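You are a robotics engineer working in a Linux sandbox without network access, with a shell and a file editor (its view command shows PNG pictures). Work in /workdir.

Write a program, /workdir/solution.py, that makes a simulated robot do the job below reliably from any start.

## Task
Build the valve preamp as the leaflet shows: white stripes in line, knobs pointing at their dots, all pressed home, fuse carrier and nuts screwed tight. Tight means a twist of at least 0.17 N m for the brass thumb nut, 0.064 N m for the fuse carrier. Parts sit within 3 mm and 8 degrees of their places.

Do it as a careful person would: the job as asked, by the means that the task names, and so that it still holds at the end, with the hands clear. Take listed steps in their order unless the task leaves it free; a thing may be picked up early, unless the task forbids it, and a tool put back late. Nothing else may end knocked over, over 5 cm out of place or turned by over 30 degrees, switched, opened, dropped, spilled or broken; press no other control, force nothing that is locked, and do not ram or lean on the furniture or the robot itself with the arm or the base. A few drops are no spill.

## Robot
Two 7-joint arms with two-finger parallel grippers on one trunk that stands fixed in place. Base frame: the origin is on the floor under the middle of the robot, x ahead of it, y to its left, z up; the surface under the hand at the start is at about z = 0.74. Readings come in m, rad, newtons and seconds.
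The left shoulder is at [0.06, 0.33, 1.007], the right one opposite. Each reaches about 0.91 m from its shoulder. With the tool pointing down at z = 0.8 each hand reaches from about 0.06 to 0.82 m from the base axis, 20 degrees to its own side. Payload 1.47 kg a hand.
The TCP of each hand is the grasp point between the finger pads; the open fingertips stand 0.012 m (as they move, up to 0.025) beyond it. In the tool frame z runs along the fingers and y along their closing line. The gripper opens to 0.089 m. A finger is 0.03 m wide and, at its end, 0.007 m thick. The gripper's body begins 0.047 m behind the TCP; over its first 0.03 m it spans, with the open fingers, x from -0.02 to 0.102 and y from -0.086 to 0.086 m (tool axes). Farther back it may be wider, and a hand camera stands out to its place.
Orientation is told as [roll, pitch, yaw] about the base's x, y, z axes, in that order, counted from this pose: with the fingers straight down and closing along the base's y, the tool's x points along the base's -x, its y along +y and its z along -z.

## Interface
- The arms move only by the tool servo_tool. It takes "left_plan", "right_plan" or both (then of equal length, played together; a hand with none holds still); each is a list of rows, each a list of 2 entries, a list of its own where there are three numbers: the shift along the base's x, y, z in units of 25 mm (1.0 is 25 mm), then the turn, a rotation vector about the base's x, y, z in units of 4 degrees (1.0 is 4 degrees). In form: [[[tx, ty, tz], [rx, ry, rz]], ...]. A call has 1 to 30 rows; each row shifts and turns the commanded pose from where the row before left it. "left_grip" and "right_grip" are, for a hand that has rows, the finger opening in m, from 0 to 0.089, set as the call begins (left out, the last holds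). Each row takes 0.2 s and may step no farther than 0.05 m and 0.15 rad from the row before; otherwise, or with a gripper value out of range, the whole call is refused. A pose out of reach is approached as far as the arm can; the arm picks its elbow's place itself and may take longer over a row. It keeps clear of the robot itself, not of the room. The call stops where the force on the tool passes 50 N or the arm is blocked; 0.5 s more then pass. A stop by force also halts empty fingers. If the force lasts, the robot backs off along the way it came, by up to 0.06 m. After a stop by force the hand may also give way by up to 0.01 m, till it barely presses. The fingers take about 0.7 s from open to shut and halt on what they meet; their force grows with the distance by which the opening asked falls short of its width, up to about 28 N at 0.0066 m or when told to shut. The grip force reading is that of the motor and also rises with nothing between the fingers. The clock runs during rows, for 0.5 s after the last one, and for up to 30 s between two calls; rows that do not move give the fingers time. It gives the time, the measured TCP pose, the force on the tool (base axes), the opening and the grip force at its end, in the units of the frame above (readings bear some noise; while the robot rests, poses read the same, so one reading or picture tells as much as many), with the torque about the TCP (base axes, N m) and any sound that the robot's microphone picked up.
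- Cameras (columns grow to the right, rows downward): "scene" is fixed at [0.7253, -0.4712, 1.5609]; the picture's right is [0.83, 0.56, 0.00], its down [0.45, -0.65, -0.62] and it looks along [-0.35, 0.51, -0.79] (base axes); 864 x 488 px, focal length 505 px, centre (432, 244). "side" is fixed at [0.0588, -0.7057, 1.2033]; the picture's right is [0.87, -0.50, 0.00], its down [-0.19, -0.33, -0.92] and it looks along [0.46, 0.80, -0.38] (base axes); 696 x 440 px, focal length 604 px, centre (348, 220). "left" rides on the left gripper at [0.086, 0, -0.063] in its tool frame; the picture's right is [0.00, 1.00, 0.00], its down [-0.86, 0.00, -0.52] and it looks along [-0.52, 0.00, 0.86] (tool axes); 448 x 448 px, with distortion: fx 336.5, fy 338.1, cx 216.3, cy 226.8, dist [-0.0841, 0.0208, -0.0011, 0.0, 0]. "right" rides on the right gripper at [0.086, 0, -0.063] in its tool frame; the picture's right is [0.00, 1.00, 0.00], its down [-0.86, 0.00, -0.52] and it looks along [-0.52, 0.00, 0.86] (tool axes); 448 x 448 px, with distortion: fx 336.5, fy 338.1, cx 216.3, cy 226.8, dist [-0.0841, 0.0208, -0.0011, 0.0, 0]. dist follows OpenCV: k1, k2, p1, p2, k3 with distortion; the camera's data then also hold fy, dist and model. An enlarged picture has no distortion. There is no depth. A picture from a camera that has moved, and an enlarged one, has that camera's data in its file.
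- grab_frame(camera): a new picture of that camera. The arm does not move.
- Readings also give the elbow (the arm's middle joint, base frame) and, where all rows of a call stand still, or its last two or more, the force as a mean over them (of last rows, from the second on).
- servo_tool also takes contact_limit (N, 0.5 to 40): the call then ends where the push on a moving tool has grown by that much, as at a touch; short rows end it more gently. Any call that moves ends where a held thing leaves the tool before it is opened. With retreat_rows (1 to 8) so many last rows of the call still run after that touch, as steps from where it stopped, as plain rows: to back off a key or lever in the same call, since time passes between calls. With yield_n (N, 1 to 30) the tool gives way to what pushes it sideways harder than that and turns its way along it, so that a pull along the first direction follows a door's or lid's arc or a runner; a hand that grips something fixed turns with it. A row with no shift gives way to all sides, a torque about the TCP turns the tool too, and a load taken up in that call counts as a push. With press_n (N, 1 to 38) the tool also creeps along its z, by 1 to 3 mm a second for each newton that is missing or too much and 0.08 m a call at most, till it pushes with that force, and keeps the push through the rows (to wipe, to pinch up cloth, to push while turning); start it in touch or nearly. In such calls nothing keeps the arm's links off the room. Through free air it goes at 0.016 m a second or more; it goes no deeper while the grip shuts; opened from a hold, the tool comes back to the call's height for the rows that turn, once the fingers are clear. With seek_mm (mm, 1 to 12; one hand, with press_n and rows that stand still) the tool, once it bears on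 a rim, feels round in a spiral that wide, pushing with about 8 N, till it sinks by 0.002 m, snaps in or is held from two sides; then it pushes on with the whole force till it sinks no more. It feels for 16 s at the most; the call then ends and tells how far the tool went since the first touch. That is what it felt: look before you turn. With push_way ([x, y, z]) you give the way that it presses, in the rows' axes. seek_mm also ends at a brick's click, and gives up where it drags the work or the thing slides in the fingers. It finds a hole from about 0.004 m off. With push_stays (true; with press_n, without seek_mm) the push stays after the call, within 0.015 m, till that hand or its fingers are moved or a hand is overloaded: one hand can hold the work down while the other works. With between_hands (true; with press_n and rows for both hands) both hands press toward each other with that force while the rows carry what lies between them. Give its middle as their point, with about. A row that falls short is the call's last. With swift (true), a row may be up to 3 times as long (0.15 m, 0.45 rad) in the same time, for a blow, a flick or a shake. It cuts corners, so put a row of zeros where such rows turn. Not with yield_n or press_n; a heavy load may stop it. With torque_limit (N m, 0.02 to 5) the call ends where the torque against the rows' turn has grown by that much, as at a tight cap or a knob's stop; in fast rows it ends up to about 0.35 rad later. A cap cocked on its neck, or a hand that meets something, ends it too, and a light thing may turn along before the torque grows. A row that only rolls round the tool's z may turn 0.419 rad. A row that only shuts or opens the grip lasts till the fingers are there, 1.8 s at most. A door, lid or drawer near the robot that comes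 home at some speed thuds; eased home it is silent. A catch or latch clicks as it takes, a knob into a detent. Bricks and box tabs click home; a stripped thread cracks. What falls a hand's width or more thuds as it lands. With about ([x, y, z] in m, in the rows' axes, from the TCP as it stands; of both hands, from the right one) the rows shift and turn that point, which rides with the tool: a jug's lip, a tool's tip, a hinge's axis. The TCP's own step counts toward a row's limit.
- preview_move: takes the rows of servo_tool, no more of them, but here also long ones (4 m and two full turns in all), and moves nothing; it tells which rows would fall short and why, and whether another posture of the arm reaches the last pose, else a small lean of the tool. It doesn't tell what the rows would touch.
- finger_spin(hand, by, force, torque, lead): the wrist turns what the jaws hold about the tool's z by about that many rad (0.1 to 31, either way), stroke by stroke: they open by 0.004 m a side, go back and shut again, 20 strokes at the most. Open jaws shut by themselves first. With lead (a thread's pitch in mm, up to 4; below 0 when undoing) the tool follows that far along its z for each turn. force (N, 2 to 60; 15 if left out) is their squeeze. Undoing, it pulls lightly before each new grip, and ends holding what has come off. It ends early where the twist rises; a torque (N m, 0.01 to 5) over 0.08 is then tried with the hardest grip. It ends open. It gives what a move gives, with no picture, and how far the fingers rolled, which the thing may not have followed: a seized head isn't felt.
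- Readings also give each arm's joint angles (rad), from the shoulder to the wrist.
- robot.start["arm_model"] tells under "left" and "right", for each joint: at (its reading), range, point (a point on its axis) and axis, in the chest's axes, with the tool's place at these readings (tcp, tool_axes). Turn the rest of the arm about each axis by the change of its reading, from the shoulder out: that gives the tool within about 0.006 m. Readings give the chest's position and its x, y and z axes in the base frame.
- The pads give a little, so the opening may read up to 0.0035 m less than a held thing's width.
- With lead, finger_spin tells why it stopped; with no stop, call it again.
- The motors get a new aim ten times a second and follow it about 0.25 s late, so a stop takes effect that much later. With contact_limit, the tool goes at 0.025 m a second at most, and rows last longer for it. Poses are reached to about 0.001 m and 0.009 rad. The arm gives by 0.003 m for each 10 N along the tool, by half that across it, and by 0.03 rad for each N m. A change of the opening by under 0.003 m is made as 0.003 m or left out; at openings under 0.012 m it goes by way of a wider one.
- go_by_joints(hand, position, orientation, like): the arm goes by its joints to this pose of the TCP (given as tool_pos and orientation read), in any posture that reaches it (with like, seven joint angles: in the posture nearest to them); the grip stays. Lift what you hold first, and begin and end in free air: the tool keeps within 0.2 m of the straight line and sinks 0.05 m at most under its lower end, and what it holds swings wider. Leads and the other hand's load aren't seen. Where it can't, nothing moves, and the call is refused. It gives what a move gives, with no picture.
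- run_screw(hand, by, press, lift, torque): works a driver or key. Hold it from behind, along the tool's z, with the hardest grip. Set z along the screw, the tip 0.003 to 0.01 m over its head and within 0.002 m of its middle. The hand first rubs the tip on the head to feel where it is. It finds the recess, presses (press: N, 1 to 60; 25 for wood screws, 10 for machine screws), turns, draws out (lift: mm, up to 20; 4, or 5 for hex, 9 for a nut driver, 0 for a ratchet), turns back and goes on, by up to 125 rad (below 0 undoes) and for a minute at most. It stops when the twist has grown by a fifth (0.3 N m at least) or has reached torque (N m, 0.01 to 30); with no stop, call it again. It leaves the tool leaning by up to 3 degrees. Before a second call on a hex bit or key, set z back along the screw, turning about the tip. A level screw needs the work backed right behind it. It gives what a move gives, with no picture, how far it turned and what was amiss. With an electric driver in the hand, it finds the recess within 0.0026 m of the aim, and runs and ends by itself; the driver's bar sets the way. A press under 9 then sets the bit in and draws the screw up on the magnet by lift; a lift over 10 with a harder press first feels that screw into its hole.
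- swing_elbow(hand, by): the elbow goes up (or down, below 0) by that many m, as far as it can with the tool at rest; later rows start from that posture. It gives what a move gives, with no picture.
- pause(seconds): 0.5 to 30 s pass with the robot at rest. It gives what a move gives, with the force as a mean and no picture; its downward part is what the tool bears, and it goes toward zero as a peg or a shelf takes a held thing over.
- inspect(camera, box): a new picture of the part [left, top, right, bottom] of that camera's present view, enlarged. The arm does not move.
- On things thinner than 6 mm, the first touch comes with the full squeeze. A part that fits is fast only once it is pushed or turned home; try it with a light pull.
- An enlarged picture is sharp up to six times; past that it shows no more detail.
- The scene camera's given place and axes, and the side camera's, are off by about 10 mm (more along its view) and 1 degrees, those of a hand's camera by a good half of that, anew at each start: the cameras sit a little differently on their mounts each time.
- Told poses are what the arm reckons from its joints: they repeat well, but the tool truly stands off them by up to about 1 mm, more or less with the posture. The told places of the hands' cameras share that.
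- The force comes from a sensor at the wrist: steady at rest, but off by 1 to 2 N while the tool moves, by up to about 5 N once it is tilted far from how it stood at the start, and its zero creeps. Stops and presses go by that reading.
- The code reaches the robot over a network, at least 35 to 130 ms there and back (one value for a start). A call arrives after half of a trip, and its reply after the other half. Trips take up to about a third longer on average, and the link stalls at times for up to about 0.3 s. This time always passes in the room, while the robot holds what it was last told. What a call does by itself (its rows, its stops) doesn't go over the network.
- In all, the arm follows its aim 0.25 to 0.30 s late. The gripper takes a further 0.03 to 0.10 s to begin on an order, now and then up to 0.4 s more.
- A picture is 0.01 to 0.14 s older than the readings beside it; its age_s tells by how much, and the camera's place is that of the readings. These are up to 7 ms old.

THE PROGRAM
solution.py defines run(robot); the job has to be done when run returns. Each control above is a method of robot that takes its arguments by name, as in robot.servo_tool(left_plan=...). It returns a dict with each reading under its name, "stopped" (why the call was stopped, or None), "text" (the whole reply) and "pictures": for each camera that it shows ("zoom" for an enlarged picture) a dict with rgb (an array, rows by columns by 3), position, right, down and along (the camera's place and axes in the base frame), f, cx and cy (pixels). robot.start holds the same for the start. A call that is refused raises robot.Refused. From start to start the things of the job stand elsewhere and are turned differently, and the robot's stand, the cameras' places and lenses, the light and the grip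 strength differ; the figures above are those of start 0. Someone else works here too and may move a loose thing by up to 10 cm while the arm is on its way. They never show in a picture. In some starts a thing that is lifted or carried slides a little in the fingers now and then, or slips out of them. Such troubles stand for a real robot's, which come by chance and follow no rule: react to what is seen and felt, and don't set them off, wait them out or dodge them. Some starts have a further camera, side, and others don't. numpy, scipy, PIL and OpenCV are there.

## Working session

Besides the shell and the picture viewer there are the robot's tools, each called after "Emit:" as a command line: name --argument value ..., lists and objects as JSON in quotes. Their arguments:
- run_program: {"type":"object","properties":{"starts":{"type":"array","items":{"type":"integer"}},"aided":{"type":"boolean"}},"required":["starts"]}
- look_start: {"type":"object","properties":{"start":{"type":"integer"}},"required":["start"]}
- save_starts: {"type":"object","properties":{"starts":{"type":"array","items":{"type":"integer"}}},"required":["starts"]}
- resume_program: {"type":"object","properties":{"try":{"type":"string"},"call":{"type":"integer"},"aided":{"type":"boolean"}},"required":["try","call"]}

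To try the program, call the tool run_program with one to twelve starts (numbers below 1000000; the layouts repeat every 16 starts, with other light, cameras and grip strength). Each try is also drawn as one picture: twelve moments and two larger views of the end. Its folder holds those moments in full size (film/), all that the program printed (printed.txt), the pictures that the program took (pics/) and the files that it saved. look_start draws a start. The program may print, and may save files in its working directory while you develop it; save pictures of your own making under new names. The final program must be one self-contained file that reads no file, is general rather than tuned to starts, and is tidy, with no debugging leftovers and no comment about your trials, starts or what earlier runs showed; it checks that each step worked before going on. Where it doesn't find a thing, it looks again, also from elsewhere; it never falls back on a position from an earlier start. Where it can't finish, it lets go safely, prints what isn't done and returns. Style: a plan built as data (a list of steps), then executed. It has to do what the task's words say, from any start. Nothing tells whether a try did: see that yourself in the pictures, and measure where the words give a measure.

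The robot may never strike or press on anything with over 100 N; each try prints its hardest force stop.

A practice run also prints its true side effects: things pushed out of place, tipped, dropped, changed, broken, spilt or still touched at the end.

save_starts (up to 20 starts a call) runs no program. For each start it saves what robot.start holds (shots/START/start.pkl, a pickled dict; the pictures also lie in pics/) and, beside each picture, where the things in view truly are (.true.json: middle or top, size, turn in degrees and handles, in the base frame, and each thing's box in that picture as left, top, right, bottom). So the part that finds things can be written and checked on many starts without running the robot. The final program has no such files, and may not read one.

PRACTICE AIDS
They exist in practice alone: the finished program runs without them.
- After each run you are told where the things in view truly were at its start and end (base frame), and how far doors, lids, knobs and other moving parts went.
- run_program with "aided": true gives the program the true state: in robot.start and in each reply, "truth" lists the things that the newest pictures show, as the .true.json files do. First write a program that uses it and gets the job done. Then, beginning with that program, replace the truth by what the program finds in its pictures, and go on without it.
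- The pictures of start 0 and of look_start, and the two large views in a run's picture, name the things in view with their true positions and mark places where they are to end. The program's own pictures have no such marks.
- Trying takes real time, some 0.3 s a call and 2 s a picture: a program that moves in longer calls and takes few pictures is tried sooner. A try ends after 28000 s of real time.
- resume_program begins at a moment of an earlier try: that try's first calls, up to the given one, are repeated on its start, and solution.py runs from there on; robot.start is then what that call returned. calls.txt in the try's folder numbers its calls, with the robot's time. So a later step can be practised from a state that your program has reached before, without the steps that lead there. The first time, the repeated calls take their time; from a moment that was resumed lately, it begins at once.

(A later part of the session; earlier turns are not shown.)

```bash
cd /workdir; ls; ls src dev exp; wc -l src/*
```

```text
data
dev
ds.py
exp
last.sh
mk.sh
mont.py
pics
runs
short.sh
shots
solution.py
src
start0
v
dev:
core.py
m1.py
m2.py
m3.py
ortho.py
t_ik.py

exp:
base.py
e1.py
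e10.py
e2.py
e3.py
e4.py
e5.py
e6.py
e7.py
e8.py
e9.py

src:
a_geometry.py
b_arm.py
c_hand.py
  107 src/a_geometry.py
  179 src/b_arm.py
  144 src/c_hand.py
  430 total
```

```bash
cd /workdir; cat src/a_geometry.py src/b_arm.py
```

```text
"""Builds the valve preamp shown on the leaflet with a two-armed robot.

The hand cameras are calibrated on the chassis, then used to find every part. Each step of
PLAN brings one part to its place, by way of other resting places where the part has to be
stood up or passed to the other arm, and is checked by touch, sound and sight.
"""
import re
from dataclasses import dataclass, field

import cv2
import numpy as np
from scipy import ndimage

# ---------------------------------------------------------------- geometry

MM = 0.001
DEG = np.pi / 180
UP = np.array([0.0, 0.0, 1.0])
FINGERS_DOWN = np.diag([-1.0, 1.0, -1.0])


def unit(v):
    return v / (np.linalg.norm(v, axis=-1, keepdims=True) + 1e-12)


def wrap(angle):
    return (angle + np.pi) % (2 * np.pi) - np.pi


def rotation(vector):
    """Rotation matrices of rotation vectors, of any leading shape."""
    v = np.asarray(vector, float)
    angle = np.linalg.norm(v, axis=-1)[..., None, None] + 1e-12
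    k = np.zeros(v.shape + (3,))
    k[..., 2, 1], k[..., 0, 2], k[..., 1, 0] = v[..., 0], v[..., 1], v[..., 2]
    k = (k - np.swapaxes(k, -1, -2)) / angle
    return np.eye(3) + np.sin(angle) * k + (1 - np.cos(angle)) * (k @ k)


def rotation_vector(R):
    """The inverse of rotation, for turns short of half a turn."""
    v = np.stack([R[..., 2, 1] - R[..., 1, 2], R[..., 0, 2] - R[..., 2, 0], R[..., 1, 0] - R[..., 0, 1]], -1)
    angle = np.arctan2(np.linalg.norm(v, axis=-1), np.trace(R, axis1=-2, axis2=-1) - 1)
    return unit(v) * angle[..., None]


def about_z(angle):
    return rotation(np.asarray(angle, float)[..., None] * UP)


def swing(a, b):
    """The shortest rotation that takes the unit vector a to b."""
    normal = np.cross(a, b) + [1e-9, 0, 0]
    angle = np.arctan2(np.linalg.norm(normal, axis=-1), np.sum(a * b, -1))
    return rotation(unit(normal) * angle[..., None])


def frame(R=np.eye(3), p=(0, 0, 0)):
    p = np.asarray(p, float)
    T = np.zeros(np.broadcast_shapes(R.shape[:-2], p.shape[:-1]) + (4, 4))
    T[..., :3, :3], T[..., :3, 3], T[..., 3, 3] = R, p, 1
    return T


def level(x, y, z, yaw):
    return frame(about_z(yaw), (x, y, z))


def inverse(T):
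    R = np.swapaxes(T[..., :3, :3], -1, -2)
    return frame(R, -(R @ T[..., :3, 3:])[..., 0])


def moved(T, shift):
    return frame(T[..., :3, :3], T[..., :3, 3] + shift)


def apply(T, points):
    """Points (n, 3) through one frame or a stack of frames."""
    return np.asarray(points) @ np.swapaxes(T[..., :3, :3], -1, -2) + T[..., None, :3, 3]


def point(T, *local):
    return T[..., :3, :3] @ np.array(local, float) + T[..., :3, 3]


def heading(T):
    return np.arctan2(T[..., 1, 0], T[..., 0, 0])


def distance(a, b):
    return np.linalg.norm(np.subtract(a, b), axis=-1)


def tool_pose(position, yaw, lean=(0, 0, 0)):
    """Fingers down, turned by yaw, then tilted by the level rotation vector lean."""
    return frame(rotation(lean) @ about_z(yaw) @ FINGERS_DOWN, position)


def yaw_and_lean(T):
    tilt = swing(-UP, T[..., :3, 2])
    return heading(np.swapaxes(tilt, -1, -2) @ T[..., :3, :3] @ FINGERS_DOWN), rotation_vector(tilt)


def tilt_of(T):
    """The angle of a tool's fingers from straight down."""
    return np.arccos(np.clip(-T[..., 2, 2], -1, 1))


# ---------------------------------------------------------------- the arm and the room it needs

HOME_POSTURE = np.array([-0.5, -0.5, 0.0, 2.0, 0.0, 1.64, 0.0])
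FULL_OPENING = 0.089
PAD_HALF_WIDTH = 0.016
PAD_LENGTH = 0.037
CAMERA_MOUNT = frame(np.array([[0, 1, 0], [-0.8552, 0, -0.5183], [-0.5183, 0, 0.8552]]).T, (0.086, 0, -0.063))


class Arm:
    """Kinematics of one arm; follow() moves the joints the way the servo does."""

    def __init__(self, model, chest):
        self.at = np.array(model['at'])
        self.low, self.high = np.array(model['range']).T
        self.points = np.array(model['point'])
        self.axes = unit(np.array(model['axis']))
        self.tool = frame(np.array(model['tool_axes']).T, model['tcp'])
        self.chest = chest
        self.shoulder = point(chest, *self.points[0])

    def forward(self, q):
        """The tool's frame, and a point and the axis of each joint."""
        R = rotation((q - self.at)[:, None] * self.axes)
        chain = frame(R, self.points - (R @ self.points[..., None])[..., 0])
        chain[0] = self.chest @ chain[0]
        for j in range(1, 7):
            chain[j] = chain[j - 1] @ chain[j]
        points = (chain[:, :3, :3] @ self.points[..., None])[..., 0] + chain[:, :3, 3]
        return chain[-1] @ self.tool, points, (chain[:, :3, :3] @ self.axes[..., None])[..., 0]

    def follow(self, q, poses, room):
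        """The joints at the end of these tool poses, or None if the arm can't go that way."""
        forearm = []
        for goal in poses:
            for _ in range(6):
                T, points, axes = self.forward(q)
                error = np.r_[goal[:3, 3] - T[:3, 3], 0.3 * rotation_vector(goal[:3, :3] @ T[:3, :3].T)]
                if np.linalg.norm(error) < 1.5 * MM:
                    break
                J = np.c_[np.cross(axes, T[:3, 3] - points), 0.3 * axes]
                q = q + np.clip(J @ np.linalg.solve(J.T @ J + 1e-4 * np.eye(6), error), -0.2, 0.2)
            else:
                return None
            if np.any(q < self.low + 0.12) or np.any(q > self.high - 0.12):
                return None
            forearm.append(np.linspace(points[3], points[5], 5))
        return q if room.distance(np.array(forearm)).min() > 0.065 else None

    def spare_reach(self, T):
        """How much farther the arm could stretch, or cross to the other arm's side."""
        along = T[..., :3, 2]
        wrist = T[..., :3, 3] - 0.247 * along
        axial = np.sum((wrist - self.shoulder) * along, -1)
        radial = distance(wrist - axial[..., None] * along, self.shoulder)
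        side = np.sign(self.shoulder[1])
        crossing = 0.27 + np.minimum(side * wrist[..., 1], side * T[..., 1, 3])
        return np.minimum(0.649 - np.hypot(axial, radial - 0.076), crossing)


def finger_angle(opening):
    return np.arcsin((opening / 2 - 0.009) / 0.055)


def tip_depth(opening):
    """How far the fingertips stand beyond the TCP."""
    return 0.055 * np.cos(finger_angle(opening)) - 0.030


def grid(*axes):
    return np.stack(np.meshgrid(*axes, indexing='ij'), -1).reshape(-1, len(axes))


def finger_spheres(opening):
    """Rows of x, y, z, radius in the tool's frame that cover both fingers."""
    face, tip, bend = opening / 2, tip_depth(opening), finger_angle(opening) + 24.5 * DEG
    elbow = np.array([0, 0.035 + 0.052 * np.sin(bend), -0.091 + 0.052 * np.cos(bend), 0.009])
    finger = np.vstack([
        grid([-PAD_HALF_WIDTH, PAD_HALF_WIDTH], [face, face + 0.007], [tip], [0]),
        grid(np.linspace(-0.0125, 0.0125, 5), [face + 0.0035], [tip - 0.0035], [0.0035]),
        grid([-0.0125, 0.0125], [face + 0.0035], tip - np.array([0.012, 0.023, 0.035]), [0.0035]),
        grid([-0.0065, 0, 0.0065], [face + 0.010], tip - np.array([0.0135, 0.025, 0.037]), [0.0035]),
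        np.linspace([0, face + 0.011, tip - 0.045, 0.009], elbow, 6),
        np.linspace(elbow, [0, 0.035, -0.091, 0.009], 4)[1:3]])
    return np.vstack([finger, finger * [1, -1, 1, 1]])


HOUSING_SPHERES = np.vstack([
    grid([-0.015, 0, 0.015], np.linspace(-0.039, 0.039, 5), [-0.056], [0.013]),
    grid([-0.012, 0.012], [-0.03, 0, 0.03], [-0.085, -0.12], [0.023]),
    grid([-0.05], [-0.011, 0.011], [-0.088, -0.112], [0.011]),
    grid([0.082, 0.099], [-0.009, 0.009], [-0.08], [0.015]),
    [[0.094, 0, -0.072, 0.014], [0.094, 0, -0.092, 0.016], [0.06, 0, -0.105, 0.014]],
    grid([0], [0], [-0.16, -0.2, -0.25], [0.055])])


def hand_spheres(opening):
    return np.vstack([finger_spheres(opening), HOUSING_SPHERES])


def prism(T, half_x, half_y, top, rounding=0.0, slope=0.0):
    """A solid with upright sides, from the table up to a top that may rise along its x."""
    return [T[0, 3], T[1, 3], heading(T), half_x, half_y, rounding, top, slope]


class Room:
    """Everything on the table as prisms, so that the way straight up is always free."""

    def __init__(self, prisms):
        self.prisms = np.array(prisms, np.float32).reshape(-1, 8)

    def distance(self, points):
        points = np.asarray(points, np.float32)
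        x, y, z = points[..., 0], points[..., 1], points[..., 2]
        nearest = z - np.float32(TABLE)
        low, high = points.reshape(-1, 3).min(0), points.reshape(-1, 3).max(0)
        for cx, cy, yaw, half_x, half_y, rounding, top, slope in self.prisms:
            gap = np.maximum(np.maximum(low[:2] - (cx, cy), (cx, cy) - high[:2]), 0)
            if np.hypot(*gap) > np.hypot(half_x, half_y) + rounding + 0.08:
                continue
            c, s = np.cos(yaw), np.sin(yaw)
            u, v = (x - cx) * c + (y - cy) * s, (y - cy) * c - (x - cx) * s
            side = corner_distance(np.abs(u) - half_x, np.abs(v) - half_y) - rounding
            above = (z - top - slope * np.clip(u, -half_x, half_x)) / np.hypot(1, slope)
            nearest = np.minimum(nearest, corner_distance(side, above))
        return nearest

    def clearance(self, T, spheres):
        """The least gap between the room and these spheres, carried by each frame of T."""
        return (self.distance(apply(T, spheres[:, :3])) - spheres[:, 3]).min(-1)

    def clear_above(self, T, spheres, margin=0.018):
        """The least lift of each frame that leaves the spheres this margin."""
        lifts = np.arange(0, 0.34, 0.015)
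        needed = np.full(len(T), lifts[-1])
        left = np.arange(len(T))
        for lift in lifts:
            free = self.clearance(moved(T[left], lift * UP), spheres) > margin
            needed[left[free]] = lift
            left = left[~free]
            if not len(left):
                break
        return needed


def corner_distance(a, b):
    return np.sqrt(np.maximum(a, 0) ** 2 + np.maximum(b, 0) ** 2) + np.minimum(np.maximum(a, b), 0)


def straight(start, goal, step=0.03, turn=0.13, extra_yaw=0.0):
    """Tool poses from just after start to goal."""
    (yaw, lean), (goal_yaw, goal_lean) = yaw_and_lean(start), yaw_and_lean(goal)
    spin = wrap(goal_yaw - yaw) + extra_yaw
    count = int(max(distance(start[:3, 3], goal[:3, 3]) / step, (abs(spin) + distance(lean, goal_lean)) / turn)) + 1
    t = np.arange(1, count + 1) / count
    position = start[:3, 3] + t[:, None] * (goal[:3, 3] - start[:3, 3])
    return tool_pose(position, yaw + t * spin, lean + t[:, None] * (goal_lean - lean))


def route(arm, q, start, goal, spheres, room):
    """Tool poses over the room's things from start to goal and the joints there, or None."""
    spin = wrap(yaw_and_lean(goal)[0] - yaw_and_lean(start)[0])
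    middle = (start[:3, 3] + goal[:3, 3]) / 2
    inward = unit((arm.shoulder - middle) * [1, 0.5, 0])
    for bulge in (0, 0.08, -0.08, 0.16):
        for extra_yaw in (0, -2 * np.pi * np.sign(spin)):
            line = np.concatenate([start[None], straight(start, goal, 0.02, 0.11, extra_yaw)])
            line = moved(line, bulge * np.sin(np.linspace(0, np.pi, len(line)))[:, None] * inward)
            height = ndimage.maximum_filter1d(line[:, 2, 3] + room.clear_above(line, spheres), 3)
            line[:, 2, 3] = np.minimum(np.maximum.accumulate(height), np.maximum.accumulate(height[::-1])[::-1])
            corners = [start, *line, goal]
            poses = np.concatenate([straight(a, b) for a, b in zip(corners, corners[1:])])
            if arm.spare_reach(poses).min() > 0.005:
                end = arm.follow(q, poses, room)
                if end is not None:
                    return poses, end
    return None
```

```bash
cd /workdir; cat src/c_hand.py; cat exp/e10.py
```

```text
# ---------------------------------------------------------------- moving a hand and taking pictures

class Trouble(Exception):
    """Something didn't go as planned; the step is tried again after a new look."""


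class Link:
    """The robot, and its newest readings."""

    def __init__(self, robot):
        self.robot = robot
        self.readings = robot.start

    def call(self, control, **arguments):
        try:
            reply = getattr(self.robot, control)(**arguments)
        except self.robot.Refused as refusal:
            raise Trouble(f'{control} was refused: {refusal}') from None
        if 'left_tool_pos' in reply:
            self.readings = reply
        return reply


class Hand:
    """One arm with its gripper and camera."""

    def __init__(self, link, side):
        start = link.robot.start
        self.link, self.side = link, side
        self.arm = Arm(start['arm_model'][side], frame(np.array(start['chest axes']).T, start['chest position']))
        self.home = self.arm.forward(HOME_POSTURE)[0]
        self.lens = start['pictures'][side]
        self.mount_error = np.zeros(7)
        self.load = np.zeros((0, 4))

    def reading(self, name):
        return np.array(self.link.readings[f'{self.side}_{name}'])

    @property
    def pose(self):
        roll, pitch, yaw = self.reading('orientation')
        R = about_z(yaw) @ rotation([0, pitch, 0]) @ rotation([roll, 0, 0]) @ FINGERS_DOWN
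        return frame(R, self.reading('tool_pos'))

    @property
    def joints(self):
        return self.reading('joint angles')

    @property
    def opening(self):
        return float(self.reading('grip_width'))

    @property
    def spheres(self):
        return np.vstack([hand_spheres(self.opening), self.load])

    def play(self, poses=(), grip=None, wait=0, rest=1, **options):
        """Goes through the poses after `wait` still rows and before `rest` more; gives the last reply."""
        chain = [self.pose] * (wait + 1) + list(poses)
        chain += chain[-1:] * rest
        rows = [[((b[:3, 3] - a[:3, 3]) / 0.025).tolist(),
                 (rotation_vector(b[:3, :3] @ a[:3, :3].T) / (4 * DEG)).tolist()] for a, b in zip(chain, chain[1:])]
        if grip is not None:
            options[f'{self.side}_grip'] = float(np.clip(grip, 0, FULL_OPENING))
        for first in range(0, len(rows), 30):
            reply = self.link.call('servo_tool', **{f'{self.side}_plan': rows[first:first + 30]}, **options)
            if reply['stopped']:
                break
        return reply

    def move(self, poses, **options):
        """A move through free air, which nothing should stop."""
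        reply = self.play(poses, **options)
        if reply['stopped']:
            raise Trouble(f'the {self.side} hand was stopped: {reply["stopped"]}')
        if distance(self.pose[:3, 3], poses[-1][:3, 3]) > 0.008:
            raise Trouble(f'the {self.side} hand fell short')

    def settle(self, goal):
        """Takes out what is left of the error at a pose."""
        for _ in range(2):
            turn = rotation_vector(goal[:3, :3] @ self.pose[:3, :3].T)
            if distance(self.pose[:3, 3], goal[:3, 3]) < 0.6 * MM and np.linalg.norm(turn) < 0.4 * DEG:
                break
            self.move(straight(self.pose, goal))

    def grip(self, opening):
        self.play(grip=opening, rest=5)

    def feel(self, goal, limit, step=0.005):
        """Goes straight to the goal; True if a touch ended the move before it."""
        reply = self.play(straight(self.pose, goal, step), contact_limit=limit)
        if reply['stopped'] and 'force on the tool changed' not in reply['stopped']:
            raise Trouble(f'the {self.side} hand was stopped: {reply["stopped"]}')
        return bool(reply['stopped'])

    def travel(self, goal, room, **options):
        way = route(self.arm, self.joints, self.pose, goal, self.spheres, room)
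        if way is None:
            raise Trouble(f'the {self.side} hand has no way there')
        self.move(way[0], **options)

    def park(self, room):
        """Brings the arm home, out of the other's way, and into its usual posture."""
        if np.abs(self.joints - HOME_POSTURE).max() < 0.15:
            return
        way = route(self.arm, self.joints, self.pose, self.home, self.spheres, room)
        if way is None:
            self.play(straight(self.pose, moved(self.pose, max(1.08 - self.pose[2, 3], 0) * UP)))
        else:
            self.move(way[0])
        yaw = float(yaw_and_lean(self.home)[0])
        self.link.call('go_by_joints', hand=self.side, position=self.home[:3, 3].tolist(),
                       orientation=[0.0, 0.0, yaw], like=HOME_POSTURE.tolist())

    def picture(self, box):
        shot = self.link.call('inspect', camera=self.side, box=[int(edge) for edge in box])['pictures']['zoom']
        return View(shot, self)

    def zoom(self, target, size):
        """An enlarged picture of a square of this size round the target."""
        local = point(inverse(self.pose @ CAMERA_MOUNT @ small_motion(self.mount_error)), *target)
        width, focal = self.lens['rgb'].shape[1], self.lens['f']
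        half = min(max(focal * size / 2 / local[2], width / 12), width / 2)
        centre = np.clip(local[:2] / local[2] * focal + (self.lens['cx'], self.lens['cy']), half, width - half)
        return self.picture(np.r_[centre - half, centre + half])

    def tiles(self):
        """The whole view in four enlarged pictures."""
        width = self.lens['rgb'].shape[1]
        return [self.picture(np.r_[corner, corner + 0.53 * width]) for corner in grid(*[[0, 0.47 * width]] * 2)]


def small_motion(x):
    return frame(rotation(x[3:6]), x[:3])


def viewing_pose(eye, target, yaw):
    """The tool pose near this yaw that puts the camera at the eye and aims it at the target."""
    upright = about_z(yaw) @ FINGERS_DOWN
    R = swing(upright @ CAMERA_MOUNT[:3, 2], unit(np.subtract(target, eye))) @ upright
    return frame(R, eye - R @ CAMERA_MOUNT[:3, 3])
import pickle
TABLE=0.74
class View:
    def __init__(s,shot,hand):
        z=dict(shot); z['rgb']=cv2.imencode('.png',z['rgb'])[1]; s.d=(hand.side,z,hand.pose,hand.opening)
def run(robot):
    link=Link(robot); H={s:Hand(link,s) for s in('left','right')}; T=robot.start['truth']; out=[]
    ch=[t for t in T if 'chassis' in t['name']][0]; C=np.array([*ch['centre'][:2],.752])
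    room=Room([prism(level(*C,ch['yaw']*DEG),.152,.097,.917),prism(level(C[0]+.31,C[1],0,0),.17,.26,.93,0,1.0),prism(level(*C,0),.3,.5,.85)])
    for h in H.values(): h.grip(0.089); h.park(room); print(h.joints,h.pose[:3,3])
    def add(tag,vs): out.extend((tag,v.d) for v in vs)
    for h,s in((H['left'],1),(H['right'],-1)):
        h.travel(viewing_pose(np.array([.33,s*.1,1.2]),[.53,s*.03,.75],0),room); add('first',h.tiles())
        for dx,dy,tx,ty,yaw in((-.17,.13,-.04,.16,0),(-.17,.38,-.04,.33,0),(.08,.38,-.01,.33,170),(.08,.13,-.01,.16,170)):
            try:
                h.travel(viewing_pose(C+[dx,s*dy,.42],C+[tx,s*ty,0],s*yaw*DEG),room); add('survey',h.tiles())
            except Trouble as e: print('survey',dx,dy,e)
        def look(tag,P,size,dist,angles,beta=33):
            for a in angles:
                for off,b in((0,beta),(25,beta),(-25,beta),(0,beta+10),(0,beta-10),(50,beta),(-50,beta),(0,beta+20),(0,beta-20)):
                    al=a*DEG; eye=P+dist*np.array([np.sin(b*DEG)*np.cos(al),np.sin(b*DEG)*np.sin(al),np.cos(b*DEG)])
                    G=viewing_pose(eye,P,al+np.pi+off*DEG)
                    if h.arm.spare_reach(G)<.015 or room.clearance(G,h.spheres)<.02: continue
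                    try: h.travel(G,room); add(tag,[h.zoom(P,size)]); break
                    except Trouble as e: pass
                else: print('no view',tag,a)
        look('cal',C+[0,s*.03,.06],.26,.29,[s*x for x in(330,240,180+30)],28)
        look('cal',C+[0,s*.05,.06],.2,.26,[s*x for x in(120,)],35)
        for k,t in enumerate(T):
            P=np.array(t['centre'])
            if 'chassis' in t['name'] or 'guard' in t['name'] or (P[1]-C[1])*s<0: continue
            look(k,P,max(t['size'])+.04,.24,[s*x for x in((210,300,80) if k%2 else (80,300,210))])
        h.park(room)
    pickle.dump((out,T,link.call('grab_frame',camera='scene')['truth'],{s:{k:v for k,v in H[s].lens.items() if k!='rgb'} for s in H}),open('views.pkl','wb'))
```

```bash
cd /workdir; cat dev/core.py; cat dev/m2.py; cat dev/m3.py; cat ds.py dev/ds.py 2>/dev/null
```

```text
import numpy as np, cv2
from scipy.spatial.transform import Rotation as Rot
def rot(v): return cv2.Rodrigues(np.asarray(v,float))[0]
def frame(R=np.eye(3),p=(0,0,0)):
    T=np.eye(4); T[:3,:3]=R; T[:3,3]=p; return T
def inv(T): return frame(T[:3,:3].T,-T[:3,:3].T@T[:3,3])
def apply(T,P): return np.asarray(P)@T[:3,:3].T+T[:3,3]
def flat(x,y,z,yaw): return frame(rot([0,0,yaw]),(x,y,z))
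def twist(v): return frame(rot(v[3:]),v[:3])
class View:
    def __init__(s,z,hand,off=0.5):
        s.rgb=z['rgb']; s.hand=hand; s.f=z['f']; s.c=np.array([z['cx'],z['cy']])-off
        R=np.array([z['right'],z['down'],z['along']]).T; u,_,vt=np.linalg.svd(R)
        s.told=frame(u@vt,z['position']); s.T=s.told
        s.img=cv2.GaussianBlur(np.sqrt(s.rgb.astype(np.float32)/255+0.01),(0,0),0.8)
    def project(s,P,T=None):
        T=s.T if T is None else T
        X=(P-T[:3,3])@T[:3,:3]
        return X[...,:2]/X[...,2:]*s.f+s.c
    def sample(s,uv,img=None):
        uv=uv.astype(np.float32)
        return cv2.remap(s.img if img is None else img,uv[...,0],uv[...,1],cv2.INTER_LINEAR,borderMode=cv2.BORDER_REPLICATE)
def circle(x,y,z,r,n=32):
    a=np.arange(n)*2*np.pi/n
    return np.c_[x+r*np.cos(a),y+r*np.sin(a),np.full(n,z)], np.c_[-np.sin(a),np.cos(a),0*a]
def line(a,b,n=10):
    a,b=np.array(a,float),np.array(b,float); t=(np.arange(n)+.5)[:,None]/n
    return a+(b-a)*t, np.tile((b-a)/np.linalg.norm(b-a),(n,1))
def fit(views,geom,x0,prior,sched,verbose=False):
    """geom(x,view,x_ref)->(uv, uv2) of edge points and points ahead on the tangent."""
    x=np.array(x0,float); W0=1/np.array(prior,float)**2; n=len(x)
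    for sig in sched:
        Js=[];Gs=[]
        L=3*sig+1.5; step=max(0.5,sig/3); s=np.arange(-L,L+1e-6,step)
        for v in views:
            g=geom(v,x)
            uv,uv2=g(x); t=uv2-uv; nn=np.c_[-t[:,1],t[:,0]]; nn/=np.linalg.norm(nn,axis=1)[:,None]+1e-12
            H,Wd=v.rgb.shape[:2]; ok=(uv>3).all(1)&(uv[:,0]<Wd-4)&(uv[:,1]<H-4)
            if ok.sum()<1: continue
            J=np.stack([((g(x+np.eye(n)[k]*1e-5)[0]-uv)*nn).sum(1)/1e-5 for k in range(n)],1)[ok]
            uv,nn=uv[ok],nn[ok]
            q=uv[:,None]+nn[:,None]*s[None,:,None]; h=max(0.7,step)
            G=np.linalg.norm(v.sample(q+nn[:,None]*h)-v.sample(q-nn[:,None]*h),axis=2)
            Js.append(J);Gs.append(G)
        J=np.vstack(Js);G=np.vstack(Gs)
        G=(G/(G.max(1,keepdims=True)+0.03))**3
        d=np.zeros(n)
        for it in range(8):
            m=J@d; K=np.exp(-0.5*((s[None]-m[:,None])/sig)**2); w=G*K; sw=w.sum(1)+1e-9
            tgt=(w*s).sum(1)/sw; sw*=step/1.5; c=sw/(sw+0.1)
            A=(J.T*c)@J/sig**2/4+np.diag(W0); d=np.linalg.solve(A,(J.T*c)@tgt/sig**2/4+W0*(np.array(x0)-x))
        x+=d
        if verbose: print(sig,len(J),'conf %.2f'%c.mean(),'rms %.2f'%np.sqrt((c*(tgt-J@d)**2).sum()/c.sum()))
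    return x,c.mean()
def rectify(v,T,xr,yr,z,res):
    xs=np.arange(xr[0],xr[1],res); ys=np.arange(yr[1],yr[0],-res)
    X,Y=np.meshgrid(xs,ys); P=apply(T,np.stack([X,Y,0*X+z],-1))
    uv=v.project(P).astype(np.float32)
    return cv2.remap(v.rgb,uv[...,0],uv[...,1],cv2.INTER_CUBIC)
import sys; sys.path[:0]=['/workdir','/workdir/dev']
from core import *; from ds import load; from mont import mont
D0=dict(v1=-.07,v2=0,v3=.07,vy=.06,vz=.064,vr=.0165,t1=-.09,c1=-.025,c2=.04,f1=.10,cy=.003,cz=.064,cr=.015,fz=.074,fr=.009,fh=.004,ch=.0045,
 d1=-.10,d2=-.045,d3=.01,dy=-.036,pz=.05,dr=.0013,pr=.00875,phr=.0014,ux0=.05,ux1=.12,uy0=-.035,uy1=-.076,uz=.053,ub=.0035,ey=.095)
K=list(D0)
def model(d,fine):
    L=[]
    for x,y in ((d['v1'],d['vy']),(d['v2'],d['vy']),(d['v3'],d['vy']),(d['t1'],d['cy'])):
        L.append(circle(x,y,d['vz'],d['vr'],24))
        if fine:
            for k in range(8):
                a=(k+.5)*np.pi/4; L.append(circle(x+d['pr']*np.cos(a),y+d['pr']*np.sin(a),d['vz'],d['phr'],6))
    for x in (d['c1'],d['c2']):
        L.append(circle(x,d['cy'],d['cz'],d['cr'],24))
        if fine: L.append(circle(x,d['cy'],d['cz'],d['ch'],12))
    L.append(circle(d['f1'],d['cy'],d['fz'],d['fr'],16))
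    if fine:
        L.append(circle(d['f1'],d['cy'],d['fz'],d['fh'],12))
        for k in '123': L.append(circle(d['d'+k],d['dy'],d['pz'],d['dr'],12))
    b=d['ub']; c=[(d['ux0']+b,d['uy0']-b,d['uz']),(d['ux1']-b,d['uy0']-b,d['uz']),(d['ux1']-b,d['uy1']+b,d['uz']),(d['ux0']+b,d['uy1']+b,d['uz'])]
    for i in range(4): L.append(line(c[i],c[(i+1)%4],10))
    for sy in(1,-1): L.append(line((-.12,sy*d['ey'],d['pz']),(.12,sy*d['ey'],d['pz']),12))
    return np.vstack([l[0] for l in L]),np.vstack([l[1] for l in L])
def solve(s,D,free,off=0.5):
    V,T=load(s); ch=T[0]
    vs=[View(z,h,off) for h,t,z,q in V if t=='cal']
    def mk(fine):
        P0=model(D,fine)
        def geom(v,xr):
            def g(x):
                P,t=model({k:D[k]+x[16+i] for i,k in enumerate(K)},fine) if len(x)>16 else P0
                Tc=flat(*x[:4]); o=4 if v.hand=='left' else 10; Tv=v.told@twist(x[o:o+6])
                return v.project(apply(Tc,P),Tv),v.project(apply(Tc,P+t*1e-4),Tv)
            return g
        return geom
    x0=np.r_[ch['centre'][:2],.752,np.radians(ch['yaw']),np.zeros(12)]
    pr=np.r_[.002,.002,.0002,.02,[.005]*3,[.01]*3,[.005]*3,[.01]*3]
    x,c=fit(vs,mk(False),x0,pr,[16,12,9,6,4,3])
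    if free:
        x=np.r_[x,np.zeros(len(K))]; pr=np.r_[pr,[.002]*len(K)]; pr[16+K.index('v2')]=1e-6; pr[16+K.index('ub')]=1e-6
    x,c=fit(vs,mk(False),x,pr,[3,2])
    x,c=fit(vs,mk(True),x,pr,[2.5,2,1.5,1,1])
    return x,c,vs,x0
if __name__=='__main__':
    np.set_printoptions(precision=2,suppress=True,linewidth=200)
    D=dict(D0)
    for rnd in range(2):
        R=[]
        for s in (1,5,7,8,11,13):
            x,c,vs,x0=solve(s,D,True); R.append(x[16:]); print(s,'%.2f'%c,(x[:16]-x0)*1000)
        R=np.array(R); m=np.median(R,0)
        for i,k in enumerate(K): D[k]+=m[i]
        print(' '.join('%s=%.2f(%.2f)'%(k,D[k]*1000,R[:,i].std()*1000) for i,k in enumerate(K)))
    ims=[]
    for v in vs[:6]:
        P,t=model({k:D[k] for k in K},True); o=4 if v.hand=='left' else 10
        im=v.rgb[...,::-1].copy()
        for u in v.project(apply(flat(*x[:4]),P),v.told@twist(x[o:o+6])): cv2.circle(im,tuple(np.round(u).astype(int)),0,(0,255,0))
        ims.append(im)
    mont(ims,3,'/workdir/v/a.png')
import sys; sys.path[:0]=['/workdir','/workdir/dev']
from m2 import *
D=dict(v1=-.07,v2=0,v3=.07,vy=.058,vz=.064,vr=.0163,t1=-.09,c1=-.025,c2=.04,f1=.10,cy=.0,cz=.062,cr=.0148,fz=.074,fr=.009,fh=.0041,ch=.0047,
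 d1=-.10,d2=-.045,d3=.01,dy=-.0375,pz=.05,dr=.0014,pr=.00875,phr=.0014,ux0=.0505,ux1=.1275,uy0=-.0385,uy1=-.0825,uz=.052,ub=.0035,ey=.095)
P0=model(D,False);P1=model(D,True)
dP=np.stack([(model({**D,k:D[k]+1e-3},True)[0]-P1[0])*1e3 for k in K],-1)
np.set_printoptions(precision=2,suppress=True,linewidth=220)
R=[]
for s in range(16):
    V,T=load(s); ch=T[0]
    vs=[View(z,h) for h,t,z,q in V if t in('cal','survey0.0','survey0.19')]
    def mk(PP):
        def geom(v,xr):
            P,t=PP; o=4 if v.hand=='left' else 10
            X=apply(inv(v.told)@flat(*xr[:4]),P); un=X[:,:2]/X[:,2:]
            ok=~((un[:,1]>0.12)&(np.abs(un[:,0])>0.25))
            def g(x):
                Q=P[ok]+(dP[ok]@x[19:] if len(x)>19 else 0)
                Tc=flat(*x[:4]); Tv=v.told@twist(x[o:o+6]); k=x[16+(o>4)]
                f=lambda Z:(v.project(apply(Tc,Z),Tv)-v.c)*(1+k)+v.c+x[18]*100
                return f(Q),f(Q+t[ok]*1e-4)
            return g
        return geom
    x0=np.r_[ch['centre'][:2],.752,np.radians(ch['yaw']),np.zeros(15)]
    pr=np.r_[.002,.002,.005,.02,[.006]*3,[.01]*3,[.006]*3,[.01]*3,1e-6,1e-6,1e-6]
    x,c=fit(vs,mk(P0),x0,pr,[20,16,12,9,6,4,3,2])
    pr[16:19]=.01
    x,c=fit(vs,mk(P1),x,pr,[2.5,2,1.5,1,1]); print(s,'%.2f'%c,(x-x0)*1000)
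    pr[16:19]=1e-6; pr[:4]=1e-5
    x=np.r_[x,np.zeros(len(K))]; pr=np.r_[pr,[.002]*len(K)]
    for k in ('v1','v2','v3','ub','vz','vy','dr'): pr[19+K.index(k)]=1e-6
    x,c=fit(vs,mk(P1),x,pr,[1.5,1,1]); R.append(x[19:])
R=np.array(R); m=np.median(R,0)
print(' '.join('%s=%.2f(%.2f)'%(k,(D[k]+m[i])*1000,R[:,i].std()*1000) for i,k in enumerate(K)))
import pickle, cv2, numpy as np, glob
def load(s):
    views,T=pickle.load(open(f'/workdir/data/{s}.pkl','rb'))
    out=[]
    for h,tag,z,q in views:
        z=dict(z); z['rgb']=cv2.imdecode(z['rgb'],1); out.append((h,tag,z,q))
    return out,T
def load2(s):
    "-> list of (tag, side, shot, tool pose, opening), truth at start, truth at end, lenses"
    out,T,T1,L=pickle.load(open(sorted(glob.glob(f'/workdir/runs/*_start{s}/views.pkl'))[-1],'rb'))
    return [(tag,side,{**z,'rgb':cv2.imdecode(z['rgb'],1)},P,w) for tag,(side,z,P,w) in out],T,T1,L
```

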